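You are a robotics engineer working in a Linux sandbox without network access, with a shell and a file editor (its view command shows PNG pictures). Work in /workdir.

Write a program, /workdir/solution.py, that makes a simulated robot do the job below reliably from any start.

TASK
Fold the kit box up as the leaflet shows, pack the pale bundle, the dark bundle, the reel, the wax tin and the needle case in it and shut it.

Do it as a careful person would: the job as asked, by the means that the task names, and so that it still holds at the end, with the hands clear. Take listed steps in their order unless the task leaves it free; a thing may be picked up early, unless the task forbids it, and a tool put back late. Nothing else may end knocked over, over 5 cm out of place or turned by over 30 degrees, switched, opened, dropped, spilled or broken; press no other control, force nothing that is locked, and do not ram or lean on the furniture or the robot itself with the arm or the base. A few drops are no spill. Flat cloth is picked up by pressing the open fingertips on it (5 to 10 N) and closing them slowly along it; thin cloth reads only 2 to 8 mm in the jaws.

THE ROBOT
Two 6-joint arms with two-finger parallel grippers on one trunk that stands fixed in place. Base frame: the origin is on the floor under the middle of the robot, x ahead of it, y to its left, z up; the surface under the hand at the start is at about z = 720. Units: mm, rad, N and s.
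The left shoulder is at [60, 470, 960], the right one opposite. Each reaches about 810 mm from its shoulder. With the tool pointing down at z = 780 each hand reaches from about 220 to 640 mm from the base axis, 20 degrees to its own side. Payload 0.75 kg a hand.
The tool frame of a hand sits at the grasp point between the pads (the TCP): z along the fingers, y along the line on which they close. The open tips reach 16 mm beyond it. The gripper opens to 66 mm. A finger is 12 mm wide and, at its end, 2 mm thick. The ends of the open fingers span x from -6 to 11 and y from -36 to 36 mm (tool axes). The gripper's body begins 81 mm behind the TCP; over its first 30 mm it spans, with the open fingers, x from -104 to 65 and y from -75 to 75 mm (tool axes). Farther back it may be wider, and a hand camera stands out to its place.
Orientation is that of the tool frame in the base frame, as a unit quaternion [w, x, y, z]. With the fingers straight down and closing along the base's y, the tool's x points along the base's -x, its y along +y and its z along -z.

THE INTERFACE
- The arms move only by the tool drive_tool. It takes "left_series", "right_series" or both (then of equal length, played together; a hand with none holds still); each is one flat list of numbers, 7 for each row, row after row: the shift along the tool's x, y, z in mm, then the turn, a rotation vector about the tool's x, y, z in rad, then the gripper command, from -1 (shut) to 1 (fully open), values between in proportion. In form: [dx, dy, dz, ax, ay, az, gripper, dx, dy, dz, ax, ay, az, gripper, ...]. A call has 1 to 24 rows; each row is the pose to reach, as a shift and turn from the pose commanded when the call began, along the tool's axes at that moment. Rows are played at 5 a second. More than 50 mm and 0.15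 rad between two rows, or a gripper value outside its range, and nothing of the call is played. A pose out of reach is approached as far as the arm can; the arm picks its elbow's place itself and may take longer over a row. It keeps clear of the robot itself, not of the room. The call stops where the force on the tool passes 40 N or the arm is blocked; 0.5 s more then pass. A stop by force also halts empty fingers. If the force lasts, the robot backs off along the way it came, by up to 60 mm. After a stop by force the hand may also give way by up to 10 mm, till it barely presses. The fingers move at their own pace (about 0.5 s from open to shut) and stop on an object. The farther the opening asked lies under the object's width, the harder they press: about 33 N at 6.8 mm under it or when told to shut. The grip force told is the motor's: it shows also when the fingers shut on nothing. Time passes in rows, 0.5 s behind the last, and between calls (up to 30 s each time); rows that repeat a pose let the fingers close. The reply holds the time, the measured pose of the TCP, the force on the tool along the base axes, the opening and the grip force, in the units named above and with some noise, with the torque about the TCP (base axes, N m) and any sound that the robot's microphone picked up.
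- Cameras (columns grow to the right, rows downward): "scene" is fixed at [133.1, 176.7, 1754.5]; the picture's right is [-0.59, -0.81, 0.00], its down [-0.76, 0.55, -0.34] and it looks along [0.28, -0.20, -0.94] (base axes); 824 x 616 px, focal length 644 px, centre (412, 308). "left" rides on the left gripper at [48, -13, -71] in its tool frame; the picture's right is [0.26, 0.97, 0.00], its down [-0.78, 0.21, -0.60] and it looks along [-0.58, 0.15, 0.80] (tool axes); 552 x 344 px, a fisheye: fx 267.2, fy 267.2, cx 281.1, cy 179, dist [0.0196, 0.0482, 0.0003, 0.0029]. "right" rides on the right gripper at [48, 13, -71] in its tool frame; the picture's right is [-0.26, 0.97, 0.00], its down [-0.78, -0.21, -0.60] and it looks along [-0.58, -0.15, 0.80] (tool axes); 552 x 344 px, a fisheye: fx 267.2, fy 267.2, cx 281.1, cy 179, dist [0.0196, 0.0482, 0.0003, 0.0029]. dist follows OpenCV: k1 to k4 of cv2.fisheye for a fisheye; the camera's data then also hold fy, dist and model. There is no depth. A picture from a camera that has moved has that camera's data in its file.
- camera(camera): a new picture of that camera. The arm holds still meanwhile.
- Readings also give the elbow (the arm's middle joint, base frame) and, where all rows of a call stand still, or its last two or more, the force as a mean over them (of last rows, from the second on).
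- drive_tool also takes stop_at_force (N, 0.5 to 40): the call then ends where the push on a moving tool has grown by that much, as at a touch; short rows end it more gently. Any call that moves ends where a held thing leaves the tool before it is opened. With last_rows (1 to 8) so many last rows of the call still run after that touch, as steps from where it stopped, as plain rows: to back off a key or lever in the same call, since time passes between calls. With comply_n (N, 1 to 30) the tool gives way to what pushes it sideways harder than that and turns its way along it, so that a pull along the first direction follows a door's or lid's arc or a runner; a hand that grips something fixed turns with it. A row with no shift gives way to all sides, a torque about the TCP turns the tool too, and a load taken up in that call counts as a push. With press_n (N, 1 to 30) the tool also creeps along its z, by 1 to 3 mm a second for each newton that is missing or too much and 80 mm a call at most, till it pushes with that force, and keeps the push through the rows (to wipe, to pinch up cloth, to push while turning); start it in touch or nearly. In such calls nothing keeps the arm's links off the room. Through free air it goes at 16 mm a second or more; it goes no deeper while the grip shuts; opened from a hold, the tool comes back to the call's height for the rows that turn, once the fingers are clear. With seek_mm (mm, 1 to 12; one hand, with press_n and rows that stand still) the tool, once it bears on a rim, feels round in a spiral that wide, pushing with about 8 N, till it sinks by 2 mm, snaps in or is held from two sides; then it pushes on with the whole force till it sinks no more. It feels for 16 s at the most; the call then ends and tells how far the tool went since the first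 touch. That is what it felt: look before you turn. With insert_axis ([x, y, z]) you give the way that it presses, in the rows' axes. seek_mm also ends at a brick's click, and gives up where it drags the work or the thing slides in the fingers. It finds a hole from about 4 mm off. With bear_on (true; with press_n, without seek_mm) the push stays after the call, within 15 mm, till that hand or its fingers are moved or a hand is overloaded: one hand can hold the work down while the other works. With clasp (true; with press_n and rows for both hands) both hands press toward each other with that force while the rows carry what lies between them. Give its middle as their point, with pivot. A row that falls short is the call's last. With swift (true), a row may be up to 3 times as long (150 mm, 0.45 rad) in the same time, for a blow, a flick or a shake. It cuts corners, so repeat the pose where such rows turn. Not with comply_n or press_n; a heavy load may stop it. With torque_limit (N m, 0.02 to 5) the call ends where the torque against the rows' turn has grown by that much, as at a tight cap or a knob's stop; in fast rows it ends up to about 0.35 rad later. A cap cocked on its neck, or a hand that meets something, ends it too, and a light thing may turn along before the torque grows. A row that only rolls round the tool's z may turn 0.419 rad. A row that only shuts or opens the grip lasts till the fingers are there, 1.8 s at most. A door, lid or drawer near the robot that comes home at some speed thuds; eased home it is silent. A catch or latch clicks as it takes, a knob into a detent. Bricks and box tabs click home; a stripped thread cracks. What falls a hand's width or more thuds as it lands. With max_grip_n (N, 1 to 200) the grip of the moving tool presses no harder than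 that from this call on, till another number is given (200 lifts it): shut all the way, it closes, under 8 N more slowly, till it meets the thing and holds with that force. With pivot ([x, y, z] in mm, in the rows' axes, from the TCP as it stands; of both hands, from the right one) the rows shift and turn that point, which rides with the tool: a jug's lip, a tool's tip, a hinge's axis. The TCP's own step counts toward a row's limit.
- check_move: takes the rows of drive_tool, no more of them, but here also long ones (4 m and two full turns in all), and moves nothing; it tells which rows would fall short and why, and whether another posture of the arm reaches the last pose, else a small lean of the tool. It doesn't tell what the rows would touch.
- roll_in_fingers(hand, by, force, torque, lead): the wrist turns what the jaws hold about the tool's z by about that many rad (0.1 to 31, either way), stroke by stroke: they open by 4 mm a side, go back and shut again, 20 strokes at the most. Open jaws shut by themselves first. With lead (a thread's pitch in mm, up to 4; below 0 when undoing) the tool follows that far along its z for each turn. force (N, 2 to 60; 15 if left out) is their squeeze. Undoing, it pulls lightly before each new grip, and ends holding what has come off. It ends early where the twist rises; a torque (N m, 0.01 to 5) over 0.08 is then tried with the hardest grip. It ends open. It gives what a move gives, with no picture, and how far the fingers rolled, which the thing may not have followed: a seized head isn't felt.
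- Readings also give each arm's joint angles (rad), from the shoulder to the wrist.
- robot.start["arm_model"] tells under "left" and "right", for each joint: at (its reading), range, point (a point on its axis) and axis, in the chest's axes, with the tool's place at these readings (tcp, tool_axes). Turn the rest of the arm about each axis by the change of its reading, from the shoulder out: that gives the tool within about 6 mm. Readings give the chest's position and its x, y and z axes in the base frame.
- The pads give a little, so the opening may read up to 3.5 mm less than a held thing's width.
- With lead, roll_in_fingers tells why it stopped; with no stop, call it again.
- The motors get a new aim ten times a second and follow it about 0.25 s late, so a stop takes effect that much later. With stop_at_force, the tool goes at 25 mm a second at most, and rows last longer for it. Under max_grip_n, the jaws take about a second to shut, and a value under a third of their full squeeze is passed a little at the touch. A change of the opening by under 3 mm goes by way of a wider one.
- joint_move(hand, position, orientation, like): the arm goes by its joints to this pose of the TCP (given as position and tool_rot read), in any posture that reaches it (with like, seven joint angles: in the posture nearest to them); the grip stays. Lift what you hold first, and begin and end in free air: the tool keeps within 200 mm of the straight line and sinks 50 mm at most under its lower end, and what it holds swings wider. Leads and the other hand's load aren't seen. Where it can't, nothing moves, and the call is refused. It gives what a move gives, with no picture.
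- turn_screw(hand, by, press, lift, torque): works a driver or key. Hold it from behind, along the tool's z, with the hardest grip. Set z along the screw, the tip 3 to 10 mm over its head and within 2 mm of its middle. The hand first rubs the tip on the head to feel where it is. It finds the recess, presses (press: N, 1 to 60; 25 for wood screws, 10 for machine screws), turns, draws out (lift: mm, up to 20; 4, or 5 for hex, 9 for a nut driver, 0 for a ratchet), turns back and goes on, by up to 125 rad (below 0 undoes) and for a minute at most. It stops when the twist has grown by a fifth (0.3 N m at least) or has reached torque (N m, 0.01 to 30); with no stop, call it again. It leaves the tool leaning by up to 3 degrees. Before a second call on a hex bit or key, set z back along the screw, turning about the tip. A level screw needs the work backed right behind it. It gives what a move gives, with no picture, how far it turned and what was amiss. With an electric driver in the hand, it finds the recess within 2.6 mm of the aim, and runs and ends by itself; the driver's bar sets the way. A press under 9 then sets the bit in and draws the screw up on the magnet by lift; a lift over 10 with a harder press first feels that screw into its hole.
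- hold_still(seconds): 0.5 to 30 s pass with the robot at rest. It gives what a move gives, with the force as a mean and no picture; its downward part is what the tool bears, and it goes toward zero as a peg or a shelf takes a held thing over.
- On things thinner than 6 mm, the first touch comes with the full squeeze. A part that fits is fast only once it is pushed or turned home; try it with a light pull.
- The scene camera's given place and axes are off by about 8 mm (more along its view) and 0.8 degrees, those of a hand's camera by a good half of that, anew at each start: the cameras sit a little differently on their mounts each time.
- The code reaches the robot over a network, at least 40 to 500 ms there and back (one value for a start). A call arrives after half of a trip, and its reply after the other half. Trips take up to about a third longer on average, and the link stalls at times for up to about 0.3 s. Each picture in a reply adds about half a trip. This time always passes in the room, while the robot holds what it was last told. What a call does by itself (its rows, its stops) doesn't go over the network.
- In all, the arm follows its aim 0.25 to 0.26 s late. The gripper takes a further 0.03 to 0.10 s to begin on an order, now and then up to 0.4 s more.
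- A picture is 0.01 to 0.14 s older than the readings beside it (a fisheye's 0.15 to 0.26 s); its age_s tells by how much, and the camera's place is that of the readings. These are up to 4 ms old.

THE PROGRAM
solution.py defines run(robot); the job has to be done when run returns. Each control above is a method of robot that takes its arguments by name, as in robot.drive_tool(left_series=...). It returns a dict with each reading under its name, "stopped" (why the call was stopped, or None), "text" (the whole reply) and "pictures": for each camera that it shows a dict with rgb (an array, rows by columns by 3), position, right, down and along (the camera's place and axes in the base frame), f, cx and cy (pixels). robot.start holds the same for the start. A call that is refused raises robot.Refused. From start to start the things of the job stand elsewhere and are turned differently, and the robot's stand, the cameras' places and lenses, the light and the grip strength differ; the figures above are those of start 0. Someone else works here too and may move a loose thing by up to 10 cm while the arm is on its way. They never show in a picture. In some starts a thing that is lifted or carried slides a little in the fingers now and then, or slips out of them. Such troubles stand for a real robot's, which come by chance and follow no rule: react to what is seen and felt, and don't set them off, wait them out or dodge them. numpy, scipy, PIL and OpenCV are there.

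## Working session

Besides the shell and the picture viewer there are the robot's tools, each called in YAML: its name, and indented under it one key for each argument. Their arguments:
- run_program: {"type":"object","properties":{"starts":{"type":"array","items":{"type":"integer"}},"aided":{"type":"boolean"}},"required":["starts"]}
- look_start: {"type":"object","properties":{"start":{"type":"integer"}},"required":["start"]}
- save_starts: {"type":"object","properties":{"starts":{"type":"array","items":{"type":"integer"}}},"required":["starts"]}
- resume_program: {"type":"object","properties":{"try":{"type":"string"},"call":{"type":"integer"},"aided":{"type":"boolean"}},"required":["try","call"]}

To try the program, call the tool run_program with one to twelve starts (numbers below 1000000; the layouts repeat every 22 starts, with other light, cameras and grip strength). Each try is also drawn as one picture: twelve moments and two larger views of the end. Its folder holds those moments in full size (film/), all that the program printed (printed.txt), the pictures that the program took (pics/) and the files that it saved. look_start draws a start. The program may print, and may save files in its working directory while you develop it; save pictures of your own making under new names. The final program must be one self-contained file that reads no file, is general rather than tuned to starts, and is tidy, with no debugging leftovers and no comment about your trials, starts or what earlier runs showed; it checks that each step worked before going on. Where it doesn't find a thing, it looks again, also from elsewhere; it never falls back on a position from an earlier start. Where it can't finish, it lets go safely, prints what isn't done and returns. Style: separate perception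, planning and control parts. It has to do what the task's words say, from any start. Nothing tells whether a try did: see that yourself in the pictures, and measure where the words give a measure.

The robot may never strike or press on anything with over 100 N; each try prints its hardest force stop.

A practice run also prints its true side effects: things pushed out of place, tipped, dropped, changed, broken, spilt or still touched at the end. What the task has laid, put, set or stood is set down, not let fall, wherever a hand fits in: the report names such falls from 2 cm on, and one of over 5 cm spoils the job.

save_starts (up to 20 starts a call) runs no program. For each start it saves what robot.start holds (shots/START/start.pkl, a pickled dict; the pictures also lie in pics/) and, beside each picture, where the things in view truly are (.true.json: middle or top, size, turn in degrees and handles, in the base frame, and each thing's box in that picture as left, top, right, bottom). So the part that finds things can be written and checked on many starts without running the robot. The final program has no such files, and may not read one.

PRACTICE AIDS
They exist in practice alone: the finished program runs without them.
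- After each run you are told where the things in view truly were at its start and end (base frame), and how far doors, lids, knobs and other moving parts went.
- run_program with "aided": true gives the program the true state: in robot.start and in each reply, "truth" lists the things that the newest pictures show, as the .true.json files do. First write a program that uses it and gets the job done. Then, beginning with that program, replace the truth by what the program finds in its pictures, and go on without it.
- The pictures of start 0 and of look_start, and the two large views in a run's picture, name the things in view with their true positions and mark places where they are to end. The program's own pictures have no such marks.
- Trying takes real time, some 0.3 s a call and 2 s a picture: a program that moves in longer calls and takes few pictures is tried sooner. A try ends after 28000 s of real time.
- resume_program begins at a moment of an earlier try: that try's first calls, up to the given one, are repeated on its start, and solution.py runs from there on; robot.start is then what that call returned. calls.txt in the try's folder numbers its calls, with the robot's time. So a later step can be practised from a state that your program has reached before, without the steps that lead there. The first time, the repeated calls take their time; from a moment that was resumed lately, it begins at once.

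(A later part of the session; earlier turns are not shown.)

```bash
cd /workdir; cmp solution.py tmp/final_047.py && echo same; ls runs | grep 047; ls runs/047_start352; ls runs/047_start352/pics | tail -30; cat runs/047_start352/printed.txt | tail -20; tail -5 runs/047_start352/calls.txt | cut -c1-300
```

```text
same
047_start352
047_start353
047_start355
047_start358
047_start361
047_start364
047_start366
047_start367
047_start368
047_start369
047_start372
047_start373
calls.txt
film
film.png
pics
printed.txt
solution.py
838_left.json
838_left.png
873_left.json
873_left.png
877_right.json
877_right.png
879_scene.json
879_scene.png
902_left.json
902_left.png
906_right.json
906_right.png
908_scene.json
908_scene.png
931_left.json
931_left.png
935_right.json
935_right.png
937_scene.json
937_scene.png
940_left.json
940_left.png
958_left.json
958_left.png
962_left.json
962_left.png
979_left.json
979_left.png
984_right.json
984_right.png
The box is folded, packed and shut.
1035 2284.0 s drive_tool
1036 2285.2 s drive_tool
1037 2285.5 s camera
1038 2288.4 s drive_tool
1039 2288.7 s camera
```

```bash
cd /workdir; for d in runs/047_start*; do echo "== $d"; cat $d/printed.txt | cut -c1-200; done
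```

```text
== runs/047_start352
The box is folded, packed and shut.
== runs/047_start353
Setback (put the needle case aside): the needle case is not where it was
The box is folded, packed and shut.
== runs/047_start355
The box is folded, packed and shut.
== runs/047_start358
Setback (fold side -1): the card's edge did not come up
Setback (fold back ear +1): a move was cut short: stopped in row 14 (left hand): the held thing left the tool; the commanded pose is now the measured one
Setback (pack the dark bundle): the dark bundle is not in the jaws
The box is folded, packed and shut.
== runs/047_start361
Setback (fold back ear -1): a move was cut short: stopped in row 6 (left hand): the held thing left the tool; the commanded pose is now the measured one
Setback (pack the wax tin): the wax tin is not in the jaws
The box is folded, packed and shut.
== runs/047_start364
Setback (fold back ear +1): a move was cut short: stopped in row 7 (left hand): the held thing left the tool; the commanded pose is now the measured one
Setback (pack the pale bundle): the pale bundle is not in the jaws
The box is folded, packed and shut.
== runs/047_start366
Setback (fold back ear -1): a move was cut short: stopped in row 5 (left hand): the held thing left the tool; the commanded pose is now the measured one
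The box is folded, packed and shut.
== runs/047_start367
Setback (fold back ear -1): a move was cut short: stopped in row 7 (left hand): the held thing left the tool; the commanded pose is now the measured one
Setback (fold back ear +1): a move was cut short: stopped in row 10 (left hand): the held thing left the tool; the commanded pose is now the measured one
Setback (bring the card within reach): a move was cut short: stopped in row 8 (left hand): the force on the tool passed its limit at 40 N (the readings are from after the stop); the commanded pose is 
The box is folded, packed and shut.
== runs/047_start368
Setback (fold side -1): the card's edge did not come up
The box is folded, packed and shut.
== runs/047_start369
Setback (fold wing +1): a move was cut short: stopped in row 2 (right hand): the force on the tool passed its limit at 40 N (the readings are from after the stop); the commanded pose is now the measur
The box is folded, packed and shut.
== runs/047_start372
The box is folded, packed and shut.
== runs/047_start373
Setback (pack the wax tin): the wax tin is not in the jaws
The box is folded, packed and shut.
```

```bash
cd /workdir; grep -n "^def \|^class \|    def " solution.py | sed -n 1,400p | tr '\n' ';' | cut -c1-9000; echo; for d in runs/047_start*; do echo "$d: $(ls $d/pics | grep png | sort -n | tail -14 | tr '\n' ' ')"; done; tail -90 runs/047_start352/calls.txt | awk '{printf "%s:%s ", $1, $4}'
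```

```text
26:class Setback(Exception):;30:class Trouble(Exception):;34:def other(hand):;38:def vec(*values):;42:def unit(v):;47:def sind(degrees):;51:def cosd(degrees):;55:def wrap(degrees, period=360.0):;59:def spin(rotation_vector):;63:def turn(axis, degrees):;67:def rotation_vector(rotation):;71:def pose(rotation=np.eye(3), position=(0, 0, 0)):;77:def shifted(transform, shift):;81:def raised(transform, height):;85:def backed(tool, distance):;89:def part_of(step, share):;93:def nudge(six):;98:def carry(transform, points):;102:def inverse(transform):;106:def twists(transform):;113:def on_table(place):;118:def place_change(start, end):;136:def _panels():;137:    def whole(half):;178:def ears_of(name):;182:def _rim(name, step=5.0):;196:def _hinge_twist(panel):;209:class Box:;212:    def __init__(self, place, folds=()):;217:    def folded(self, folds):;220:    def frames(self):;229:    def first_hit(self, eye, points, frames=None):;237:    def distance(self, points, names=PANELS):;249:    def standing(self, least=20.0):;252:    def latched(self):;256:    def shut(self):;260:    def faces_robot(self, sign):;264:    def edge(self, chain, folds=(), back=0.0):;269:    def local(self, points):;272:    def point(self, x, y, z=0.0):;275:    def way(self, x, y, z=0.0):;279:class Crease:;284:    def __init__(self, box, name, offset=0.0):;292:    def ray(self, angle):;295:    def at(self, angle, radius):;298:    def edge(self):;301:    def moment(self, angle):;308:    def rest_after(cls, angle):;313:    def overfold_for(cls, rest):;331:class Thing:;334:    def __init__(self, name, place, base=0.0):;338:    def frame(self):;341:    def rim(self, step=6.0):;353:    def footprint(self):;356:    def beside(self, points):;364:    def distance(self, points):;369:class Leaflet:;374:    def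 __init__(self, right, left):;379:    def distance(self, points):;393:def reported_pose(reply, hand):;398:def aim(direction, closing, point, at=TIP):;406:def camera_pose(picture):;411:def hand_balls(side):;426:class Arm:;439:    def __init__(self, hand, start):;450:    def links(self, q):;458:    def joint_axes(frames):;461:    def solve(self, tool, near=None):;478:    def seat(self):;481:    def true_links(self, q):;485:    def true_tool(self, q):;488:    def true_mount(self):;491:    def joints_for(self, tool, near=None):;496:    def margin(self, q):;500:    def body(self, q, opening):;506:    def parts(self, q, opening):;512:    def torques(self, frames, point, force):;517:    def weight(self, frames):;524:    def true_camera(self, reported):;534:class SceneCamera:;537:    def __init__(self):;540:    def true_camera(self, reported):;553:class View:;556:    def __init__(self, camera, picture):;565:    def cardness(self):;571:    def roughness(self):;576:    def hide(self, eye, balls):;582:    def project(self, eye, points):;593:    def _fisheye(self, angle):;596:    def shows(self, pixels, border=4):;601:    def sample(plane, pixels):;608:    def across(self, eye, points, tangents, outward):;615:    def misfit(self, eye, edges, points=None):;623:def strongest_step(steps, allowed, offsets, least):;636:def placed_rim(frames):;643:def card_rim(view, eye, box, against_room):;664:def match_outline(view, eye, box, window):;678:def match_cuts(view, eye, box, window):;688:def robust_step(misfit, slopes, scale, offset, spread):;698:def align_view(view, eye, box, windows):;710:def _finger_edges():;726:def match_fingers(views, mount):;747:class Calibration:;752:    def __init__(self, cameras, box):;758:    def add(self, view, seen_at=None):;764:    def finish(self):;778:    def _match(self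, view, windows, seen_at=None):;783:    def _misfit(self, view, edges):;792:    def _finger_misfit(self, hand):;799:    def _adjust(self):;815:def table_grid(xs, ys, step, height=0.0):;820:def colours_at(view, eye, points):;827:def mat_colour(view, eye):;834:def find_card(view, eye, yaws=range(-180, 180, 3)):;852:def leaflet_foot(view, eye):;864:def find_leaflet(foot):;890:def hangs_on(name, ancestor):;894:class CardFit:;906:    def __init__(self, shots, expected, worked):;918:    def box(self, state):;922:    def search(self):;935:    def track(self):;941:    def agreement(self, box):;946:    def score(self, state):;966:    def climb(self, state, moves, sizes):;979:    def variants(self, state, names, step):;988:    def scan(self, state, names):;993:    def refine(self, state, windows, spread, start):;1008:    def within_ranges(self, state):;1030:def shades(rgb):;1038:def portrait(name, step):;1052:def concord(plane, wanted, mask, cast):;1061:def match_top(view, eye, name, grid, free, yaws):;1080:def spot(view, eye, name, grid, free):;1089:def sight(shots, name, room):;1116:class Room:;1119:    def __init__(self):;1123:    def move_box(self, place):;1131:    def clearance(self, balls):;1138:    def finger_clearance(self, balls):;1143:    def sparing(self, panels, but=None):;1150:def front_hand(box):;1154:def gap_between(balls, others):;1159:def resting_posture(arm):;1163:def plan_route(arm, start, end, opening, room, others, enough=22.0):;1165:    def clearance(postures):;1169:    def lifted(q, lift):;1185:def calibration_postures(arm, room, start, random, count=13):;1213:def in_sight(arm, tool, points):;1222:def viewing_posture(arm, room, eyes, target, points):;1241:def survey_posture(arm, room, random, worked=()):;1254:def search_postures(arm, room, count, random):;1276:def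 finger_pose(style, direction, closing, point, offset=0.0):;1286:def stroke_body(arm, steps):;1290:def softest(*rooms):;1295:def comfort(arm, steps, room, others=None):;1310:def easiest(arm, room, plan, styles=STYLES, others=None):;1315:def easiest_step(arm, room, steps, others=None):;1319:def plan_team(arm, holder, room, plan, holds, styles=STYLES):;1321:    def ranked(limb, options, steps_of):;1339:def pressing_poses(arm, point):;1352:def clamping_poses(wall, foot):;1363:def fork_step(style, crease, point, push=NO_PUSH, opening=OPEN, pace=7):;1369:def hook_step(style, crease, edge, gap, height, push=NO_PUSH):;1374:def lift_steps(style, crease, catch):;1381:def sweep_step(style, crease, angle):;1392:def ear_steps(style, box, name, overfold):;1398:    def step(along, inside, push=NO_PUSH, opening=None):;1403:    def round_to(angle, force):;1414:def front_lift_steps(style, box, catch):;1421:def front_rise_steps(style, box):;1429:def flap_steps(style, box):;1431:    def step(back, lid, direction, radius=20, opening=0.0):;1444:def round_ridge(radius, angle):;1449:def roll_step(style, box, place, tilt, push, sink):;1456:def roll_up_steps(style, box):;1464:def roll_down_steps(style, box, radius):;1472:def roll_home_steps(style, box):;1478:def ridge_poses(box, outward=0):;1488:def lid_step(style, box, folds, force=1.5, reach=None):;1499:def raising_steps(style, box):;1508:def tucking_poses(box):;1528:def flat_sides(box):;1534:def flat_lid_parts(box):;1538:def work_places(box):;1547:def spare_room(box, points):;1559:def is_packed(box, thing):;1563:def blocks_lid(box, thing):;1569:def hand_for(thing):;1573:def parking_places(arm, room, thing, is_bare):;1595:def packing_places(room, thing):;1599:    def at(x, y, yaw):;1602:    def gap(candidate):;1614:def holding_poses(kind):;1621:def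 carried_frames(transfer, step=15.0):;1627:def plan_transfer(arm, room, thing, goals):;1649:def carrying_steps(arm, room, transfer):;1670:class Drive:;1678:    def __init__(self, arm, joints):;1685:    def advance(self, goal):;1696:    def lose_track(self, joints, tool):;1700:    def learn(self, joints, gain):;1706:class Rig:;1709:    def __init__(self, robot):;1715:    def joints(self, hand):;1718:    def tool(self, hand):;1722:    def goal(self, hand):;1726:    def lag(self, hand):;1729:    def width(self, hand):;1732:    def anchor(self, hand):;1744:    def play(self, aims, **options):;1766:    def _commands(self, aims):;1779:    def line(self, hand, *steps):;1797:    def swing(self, hand, postures, opening):;1808:    def move(self, hand, *steps, **options):;1811:    def accept(self, hand):;1815:    def body(self, hand):;1819:    def travel(self, hand, posture, opening=None):;1829:    def approach(self, hand, tool, opening, height=70.0, gap=8.0):;1835:    def rise(self, hand, height=70.0):;1838:    def retire(self, hand):;1841:    def settle(self, hand, within=0.7):;1852:    def look(self, camera):;1857:    def withdraw(self):;1869:    def _set_down(self):;1878:    def _back_off(self, hand):;1890:class Eyes:;1893:    def __init__(self, rig):;1898:    def shoot(self, camera):;1907:    def shoot_from(self, hand, posture):;1911:    def tour(self, hand):;1916:    def find_card(self):;1926:    def calibrate(self):;1951:    def see_leaflet(self, shots):;1954:    def survey(self, panels):;1967:    def glance(self, hand, name):;1971:    def see_card(self, shots, panels, expected, method):;1979:    def search(self):;1992:    def see_things(self, shots):;2000:    def inspect(self, hand, name):;2006:    def see_thing(self, shots, name):;2014:    def is_bare(self,

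runs/047_start352: 937_scene.png 940_left.png 958_left.png 962_left.png 979_left.png 984_right.png 1001_right.png 1005_right.png 1020_right.png 1024_right.png 1042_right.png 1091_left.png 1095_right.png 1097_scene.png 
runs/047_start353: 947_left.png 951_left.png 967_left.png 972_right.png 989_right.png 993_right.png 1011_right.png 1015_right.png 1034_right.png 1038_right.png 1056_right.png 1108_left.png 1112_right.png 1114_scene.png 
runs/047_start355: 862_scene.png 865_left.png 883_left.png 887_left.png 903_left.png 909_right.png 925_right.png 929_right.png 946_right.png 951_right.png 967_right.png 1011_left.png 1015_right.png 1017_scene.png 
runs/047_start358: 1020_right.png 1024_right.png 1026_scene.png 1029_left.png 1047_left.png 1051_right.png 1067_right.png 1071_right.png 1088_right.png 1092_right.png 1109_right.png 1159_left.png 1164_right.png 1166_scene.png 
runs/047_start361: 1076_left.png 1079_left.png 1083_right.png 1087_right.png 1090_right.png 1093_right.png 1095_scene.png 1098_right.png 1112_right.png 1116_right.png 1131_right.png 1183_left.png 1187_right.png 1189_scene.png 
runs/047_start364: 1008_left.png 1012_left.png 1031_left.png 1035_right.png 1052_right.png 1057_right.png 1073_right.png 1077_right.png 1094_right.png 1098_right.png 1118_right.png 1167_left.png 1171_right.png 1173_scene.png 
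runs/047_start366: 909_scene.png 912_left.png 930_left.png 934_left.png 951_left.png 956_right.png 971_right.png 975_right.png 992_right.png 996_right.png 1016_right.png 1064_left.png 1069_right.png 1071_scene.png 
runs/047_start367: 948_scene.png 951_left.png 966_left.png 970_left.png 986_left.png 991_right.png 1007_right.png 1011_right.png 1027_right.png 1031_right.png 1048_right.png 1100_left.png 1105_right.png 1108_scene.png 
runs/047_start368: 933_scene.png 936_left.png 953_left.png 957_left.png 974_left.png 979_right.png 998_right.png 1002_right.png 1019_right.png 1024_right.png 1039_right.png 1087_left.png 1091_right.png 1093_scene.png 
runs/047_start369: 1023_left.png 1027_left.png 1045_left.png 1049_right.png 1066_right.png 1070_right.png 1089_right.png 1093_right.png 1114_right.png 1118_right.png 1133_right.png 1179_left.png 1183_right.png 1185_scene.png 
runs/047_start372: 928_left.png 932_left.png 947_left.png 951_left.png 966_left.png 970_right.png 986_right.png 990_right.png 1005_right.png 1009_right.png 1027_right.png 1075_left.png 1079_right.png 1081_scene.png 
runs/047_start373: 1064_right.png 1067_right.png 1070_right.png 1073_right.png 1075_scene.png 1078_right.png 1094_right.png 1098_right.png 1115_right.png 1119_right.png 1140_right.png 1191_left.png 1196_right.png 1198_scene.png 
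950:drive_tool 951:drive_tool 952:drive_tool 953:drive_tool 954:drive_tool 955:drive_tool 956:drive_tool 957:drive_tool 958:drive_tool 959:drive_tool 960:drive_tool 961:drive_tool 962:drive_tool 963:camera 964:drive_tool 965:drive_tool 966:drive_tool 967:camera 968:drive_tool 969:drive_tool 970:drive_tool 971:drive_tool 972:drive_tool 973:drive_tool 974:drive_tool 975:drive_tool 976:drive_tool 977:drive_tool 978:drive_tool 979:drive_tool 980:drive_tool 981:drive_tool 982:drive_tool 983:drive_tool 984:camera 985:drive_tool 986:drive_tool 987:drive_tool 988:drive_tool 989:drive_tool 990:drive_tool 991:drive_tool 992:drive_tool 993:drive_tool 994:drive_tool 995:drive_tool 996:drive_tool 997:drive_tool 998:drive_tool 999:drive_tool 1000:drive_tool 1001:drive_tool 1002:drive_tool 1003:drive_tool 1004:drive_tool 1005:drive_tool 1006:drive_tool 1007:drive_tool 1008:drive_tool 1009:drive_tool 1010:drive_tool 1011:drive_tool 1012:drive_tool 1013:drive_tool 1014:drive_tool 1015:drive_tool 1016:drive_tool 1017:drive_tool 1018:drive_tool 1019:drive_tool 1020:drive_tool 1021:drive_tool 1022:drive_tool 1023:drive_tool 1024:drive_tool 1025:drive_tool 1026:drive_tool 1027:drive_tool 1028:drive_tool 1029:drive_tool 1030:drive_tool 1031:drive_tool 1032:drive_tool 1033:camera 1034:drive_tool 1035:drive_tool 1036:drive_tool 1037:camera 1038:drive_tool 1039:camera 
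```

```bash
cd /workdir; cat > tmp/sheet47.py <<'E'
import glob, os, cv2, numpy as np
tiles=[]
for d in sorted(glob.glob('runs/047_start*')):
    ps=sorted(glob.glob(d+'/pics/*.png'), key=lambda p:int(os.path.basename(p).split('_')[0]))
    p=ps[-4]
    im=cv2.imread(p)
    im=cv2.resize(im,None,fx=1.5,fy=1.5,interpolation=cv2.INTER_CUBIC)
    cv2.putText(im,d[-3:]+' '+os.path.basename(p),(8,24),0,0.8,(0,0,255),2)
    tiles.append(im)
for k in range(2):
    t=tiles[6*k:6*k+6]
    cv2.imwrite(f'tmp/sheet47_{k}.png',np.vstack([np.hstack(t[i:i+2]) for i in (0,2,4)]))
E
python3 tmp/sheet47.py; sed -n 2014,2040p solution.py; grep -n "not in the jaws" solution.py; n=$(grep -n "not in the jaws" solution.py | head -1 | cut -d: -f1); sed -n "$((n-45)),$((n+50))p" solution.py
```

```text
    def is_bare(self, points):
        """Where the search showed bare table, or only the card and the things."""
        box, things = self.searched
        bare = (box.distance(points.reshape(-1, 3)) < 8).reshape(points.shape[:-1])
        for thing in things:
            bare |= thing.beside(points) < 16
        for view, eye in self.overviews:
            (light, tint, shown), (mat_light, mat_tint) = colours_at(view, eye, points), mat_colour(view, eye)
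            bare |= shown & (abs(tint - mat_tint) < 0.05) & (abs(np.log((light + 1) / mat_light)) < 0.3)
        return bare


# ======================================================================================
# Control: folding
# ======================================================================================

class Folder:
    """Works the card with both hands: mostly one holds it down while the other folds."""

    HOLD = 22.0

    def __init__(self, rig, eyes):
        self.rig, self.eyes, self.room = rig, eyes, rig.room
        self.front_hand = front_hand(self.box)
        self.lid_hand = other(self.front_hand)

    @property
2398:            raise Setback(f"the {transfer.start.name} is not in the jaws")
    def stow(self, name):
        self.move(hand_for(self.room.things[name]), name, lambda thing: packing_places(self.room, thing))

    def move(self, hand, name, goals):
        rig = self.rig
        transfer = self._come_over(hand, name, goals)
        take, put = transfer.start.frame() @ transfer.hold, transfer.goal.frame() @ transfer.hold
        steps = carrying_steps(rig.arms[hand], self.room, transfer)
        rig.move(hand, Step(backed(take, 34), opening=min(transfer.width + 24, OPEN), pace=16))
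        rig.settle(hand)
        rig.move(hand, Step(take, pace=8))
        rig.settle(hand, 1.5)
        del self.room.things[name]
        rig.laden = hand
        rig.move(hand, *[Step(take, opening=0.0)] * 5)
        self._check_grip(hand, transfer)
        rig.move(hand, Step(raised(take, 8), pace=8), *steps, Step(raised(put, 32), pace=10))
        self._check_grip(hand, transfer)
        rig.settle(hand)
        rig.move(hand, Step(raised(put, 6), pace=7), Step(put, -3 * EZ, pace=3))
        rig.move(hand, *[Step(put, opening=transfer.width + 6)] * 4)
        self.room.things[name], rig.laden = transfer.goal, None
        rig.move(hand, Step(raised(put, 30), pace=8), Step(raised(put, 62)), Step(backed(put, 92), opening=OPEN))
        self.eyes.inspect(hand, name)
        rig.retire(hand)

    def _come_over(self, hand, name, goals):
        """Hover over a thing till it is seen where it was expected; gives the plan for moving it."""
        rig, arm = self.rig, self.rig.arms[hand]
        for _ in range(4):
            thing = self.room.things[name]
            transfer = plan_transfer(arm, self.room, thing, goals(thing))
            if transfer.ease < -25:
                raise Setback(f"the {name} is out of reach")
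            rig.travel(hand, arm.joints_for(backed(transfer.start.frame() @ transfer.hold, 75)), OPEN)
            self.eyes.inspect(hand, name)
            seen = self.room.things[name]
            moved = np.r_[seen.place[:2] - thing.place[:2], 0 if seen.round else wrap(seen.place[2] - thing.place[2], 180)]
            if abs(moved).max() < 12:
                start = Thing(name, transfer.start.place + moved, seen.base)
                return transfer._replace(start=start, change=transfer.change - moved)
        raise Setback(f"the {name} does not stay in one place")

    def _check_grip(self, hand, transfer):
        if not -6 < self.rig.width(hand) - transfer.width < 4:
            raise Setback(f"the {transfer.start.name} is not in the jaws")


# ======================================================================================
# The job: look, do the first step that is not done, and look again
# ======================================================================================

Task = namedtuple("Task", "name act panels tries", defaults=((), 8))


class Job:
    def __init__(self, robot):
        self.rig = Rig(robot)
        self.room, self.eyes = self.rig.room, Eyes(self.rig)
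        self.packer, self.folder = Packer(self.rig, self.eyes), None
        self.tries = Counter()

    def run(self):
        while task := next(self.open_tasks(), None):
            if self.tries[task.name] >= task.tries:
                raise Trouble(task.name)
            self.tries[task.name] += 1
            self.attempt(task.name, task.act)
            if task.panels and not any(self.attempt("look at the card", self.eyes.survey, task.panels) for _ in range(3)):
                raise Trouble("find the card again")

    def attempt(self, name, act, *arguments):
        try:
            act(*arguments)
            return True
        except Setback as setback:
            print(f"Setback ({name}): {setback}")
            self.withdraw()
            return False

    def withdraw(self):
        for _ in range(4):
            try:
                return self.rig.withdraw()
            except Setback:
                continue
        raise Trouble("take the hands away")

    def prepare(self):
        for hand in HANDS:
            self.rig.retire(hand)
        self.eyes.calibrate()
        self.folder = Folder(self.rig, self.eyes)

    def open_tasks(self):
        """What is still to do, in order; only the first of these is ever taken up."""
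```

View /workdir/tmp/sheet47_0.png

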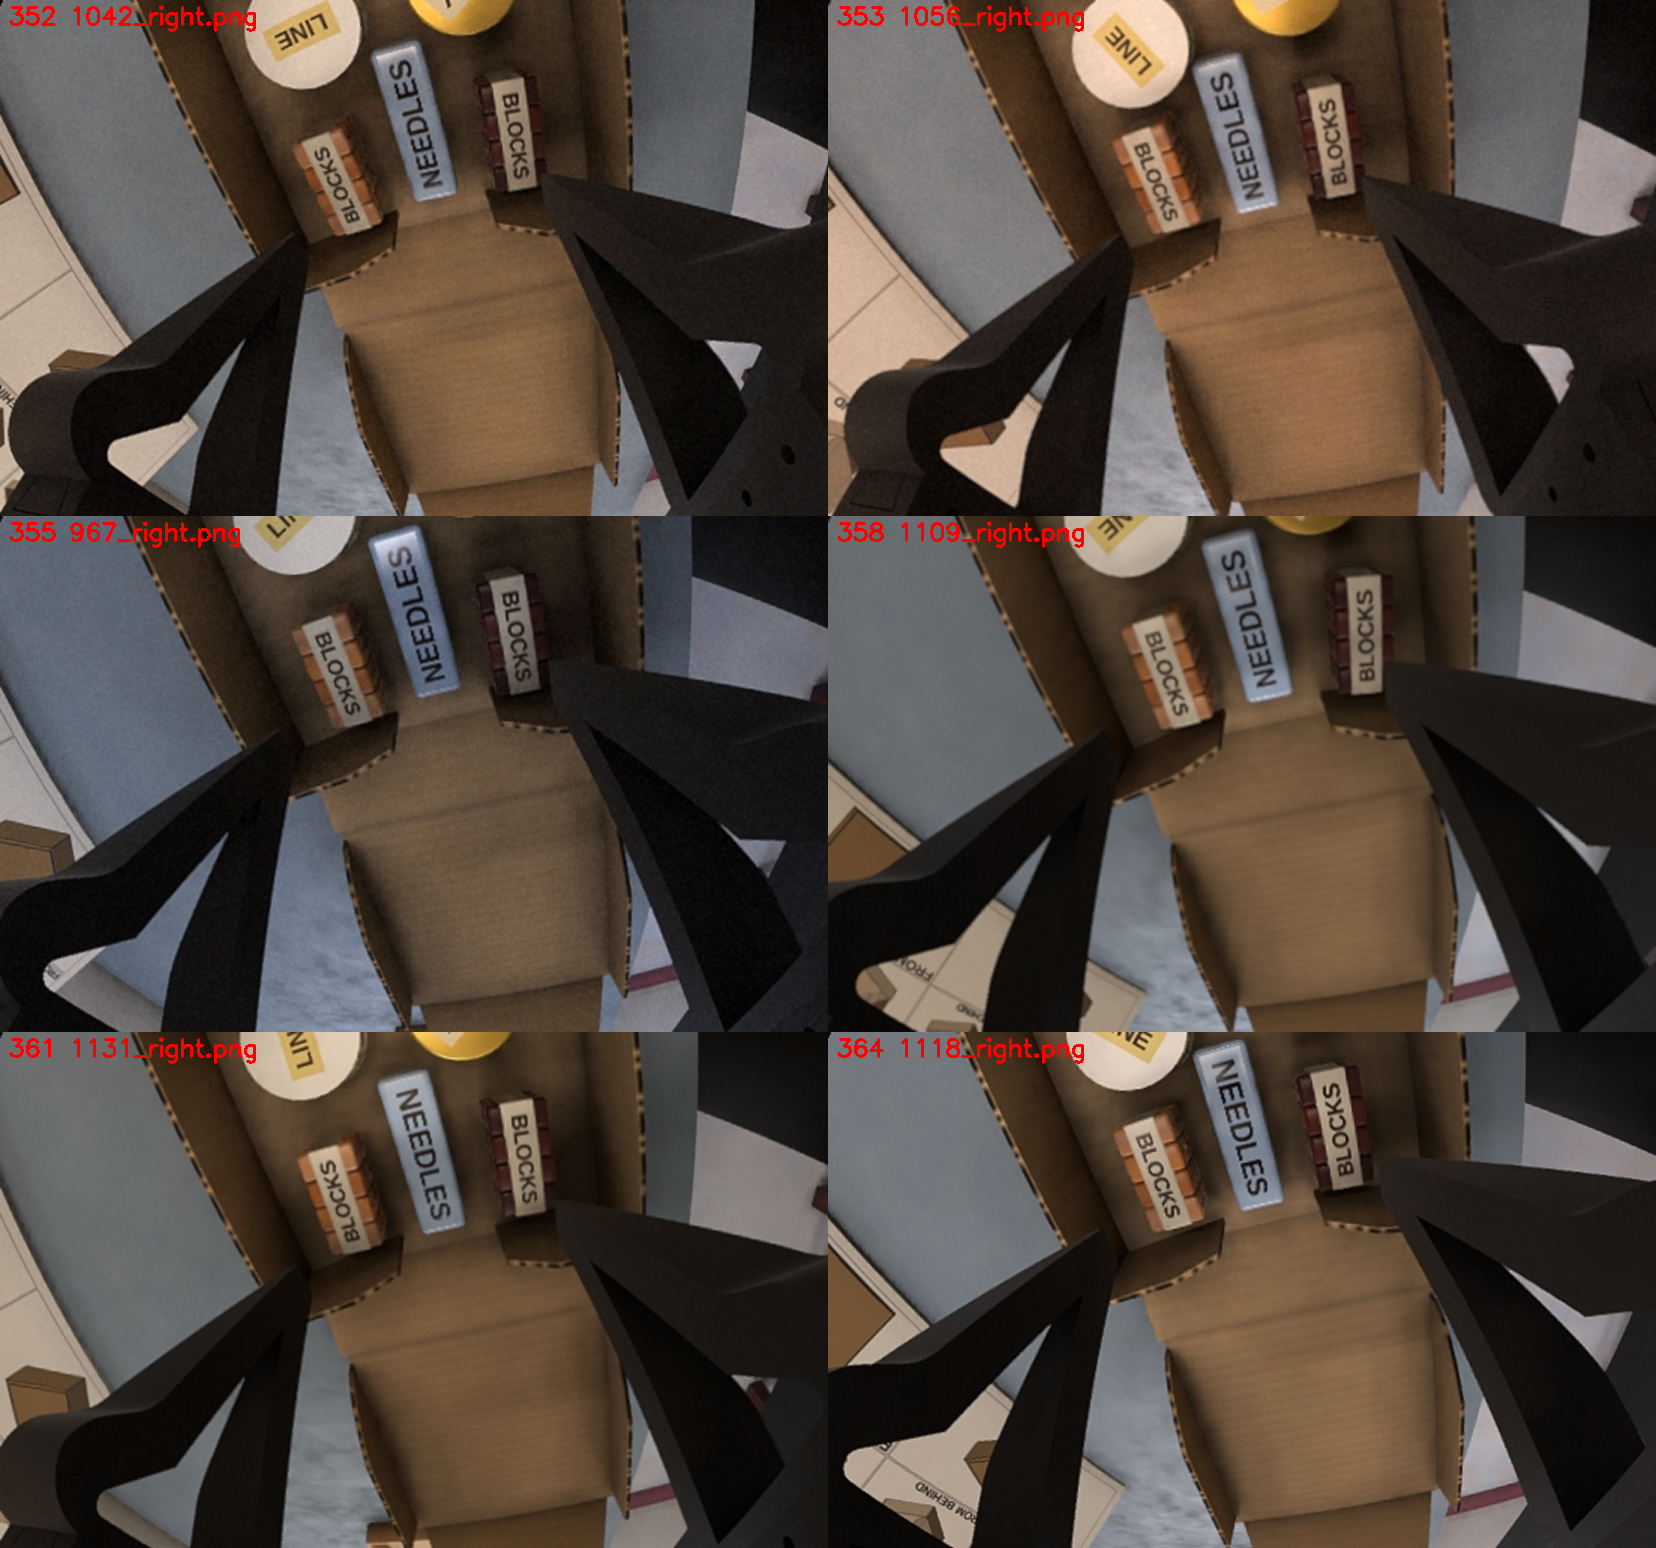

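View /workdir/tmp/sheet47_1.png

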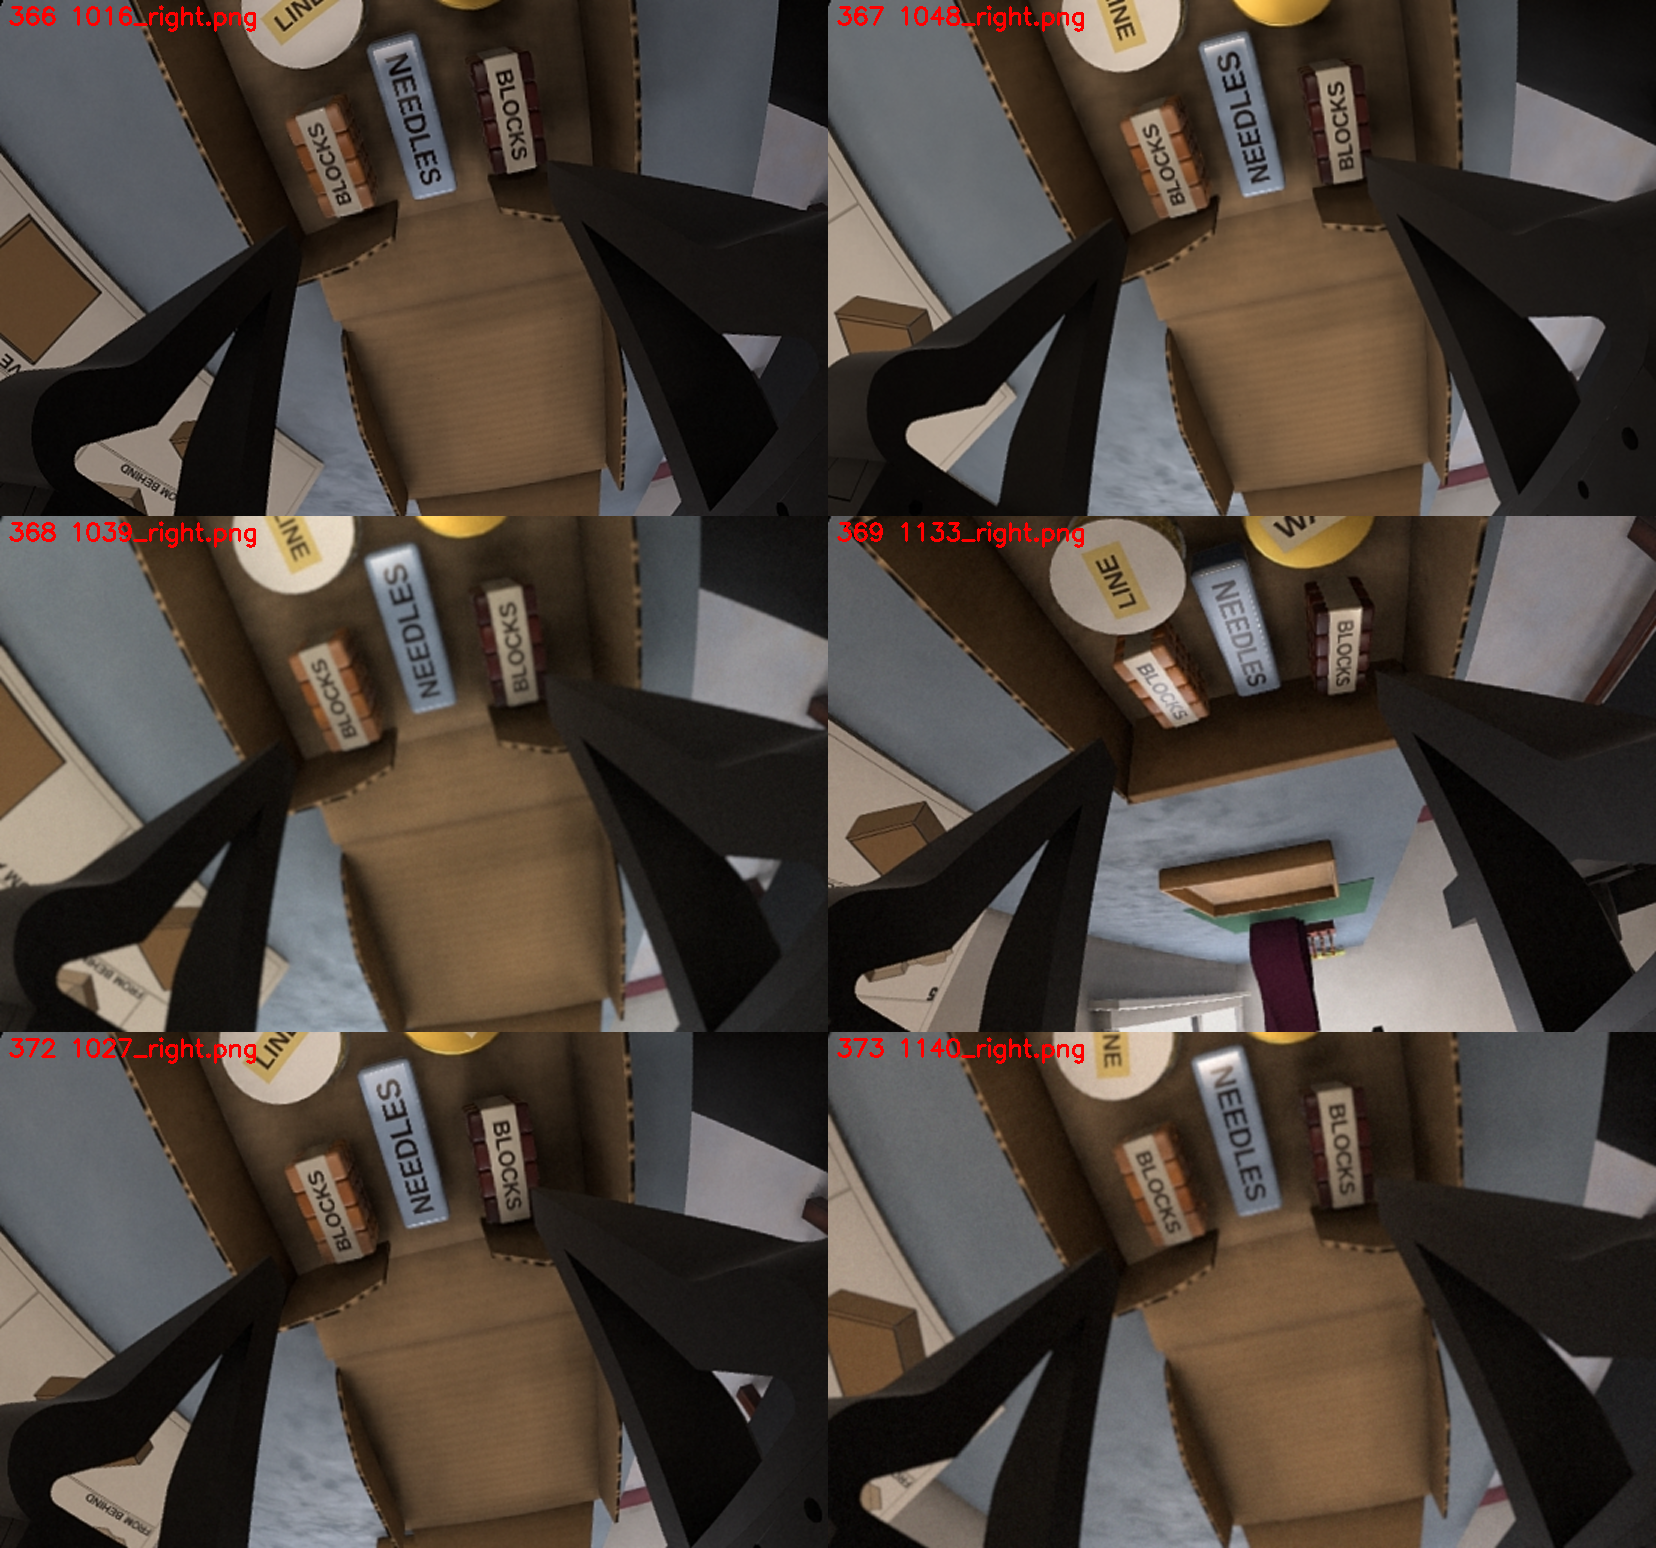

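```bash
cd /workdir; for s in 358 361 364 373; do echo "$s: $(ls runs/047_start$s/pics | grep png | sort -n | tail -40 | tr '\n' ' ')"; done; cat > tmp/sheet47b.py <<'E'
import glob, os, cv2, numpy as np
def tile(p,w=414,h=258):
    im=cv2.resize(cv2.imread(p),(w,h),interpolation=cv2.INTER_AREA)
    cv2.putText(im,p.split('/')[1][-3:]+' '+os.path.basename(p)[:-4],(6,18),0,0.6,(0,0,255),2)
    return im
cv2.imwrite('tmp/s355.png',np.hstack([tile('runs/047_start355/pics/'+n,828,516) for n in ('929_right.png','946_right.png')]))
for s in (358,361,364,373):
    ps=sorted(glob.glob(f'runs/047_start{s}/pics/*.png'), key=lambda p:int(os.path.basename(p).split('_')[0]))[-27:-3]
    t=[tile(p) for p in ps]
    cv2.imwrite(f'tmp/g{s}.png',np.vstack([np.hstack(t[i:i+4]) for i in range(0,24,4)]))
E
python3 tmp/sheet47b.py
```

```text
358: 777_right.png 779_scene.png 798_left.png 828_left.png 832_right.png 834_scene.png 856_left.png 864_left.png 899_left.png 903_right.png 905_scene.png 927_left.png 931_right.png 933_scene.png 960_left.png 964_right.png 966_scene.png 969_left.png 985_left.png 989_left.png 999_left.png 1002_left.png 1005_left.png 1008_left.png 1012_right.png 1016_right.png 1020_right.png 1024_right.png 1026_scene.png 1029_left.png 1047_left.png 1051_right.png 1067_right.png 1071_right.png 1088_right.png 1092_right.png 1109_right.png 1159_left.png 1164_right.png 1166_scene.png 
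361: 790_right.png 792_scene.png 813_left.png 848_left.png 852_right.png 854_scene.png 876_left.png 884_left.png 918_left.png 922_right.png 924_scene.png 950_left.png 954_right.png 956_scene.png 984_left.png 988_right.png 990_scene.png 993_left.png 1008_left.png 1012_left.png 1030_left.png 1034_right.png 1051_right.png 1055_right.png 1068_left.png 1072_left.png 1076_left.png 1079_left.png 1083_right.png 1087_right.png 1090_right.png 1093_right.png 1095_scene.png 1098_right.png 1112_right.png 1116_right.png 1131_right.png 1183_left.png 1187_right.png 1189_scene.png 
364: 794_right.png 796_scene.png 815_left.png 822_left.png 857_left.png 861_right.png 863_scene.png 890_left.png 894_right.png 896_scene.png 920_left.png 924_right.png 926_scene.png 929_left.png 940_left.png 943_left.png 948_left.png 952_left.png 956_right.png 959_right.png 962_right.png 965_right.png 967_scene.png 970_left.png 985_left.png 989_left.png 1008_left.png 1012_left.png 1031_left.png 1035_right.png 1052_right.png 1057_right.png 1073_right.png 1077_right.png 1094_right.png 1098_right.png 1118_right.png 1167_left.png 1171_right.png 1173_scene.png 
373: 819_right.png 821_scene.png 836_left.png 843_left.png 876_left.png 880_right.png 882_scene.png 908_left.png 912_right.png 914_scene.png 942_left.png 946_right.png 948_scene.png 951_left.png 967_left.png 971_left.png 988_left.png 992_left.png 1011_left.png 1015_right.png 1032_right.png 1036_right.png 1051_left.png 1054_left.png 1057_left.png 1060_left.png 1064_right.png 1067_right.png 1070_right.png 1073_right.png 1075_scene.png 1078_right.png 1094_right.png 1098_right.png 1115_right.png 1119_right.png 1140_right.png 1191_left.png 1196_right.png 1198_scene.png 
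```

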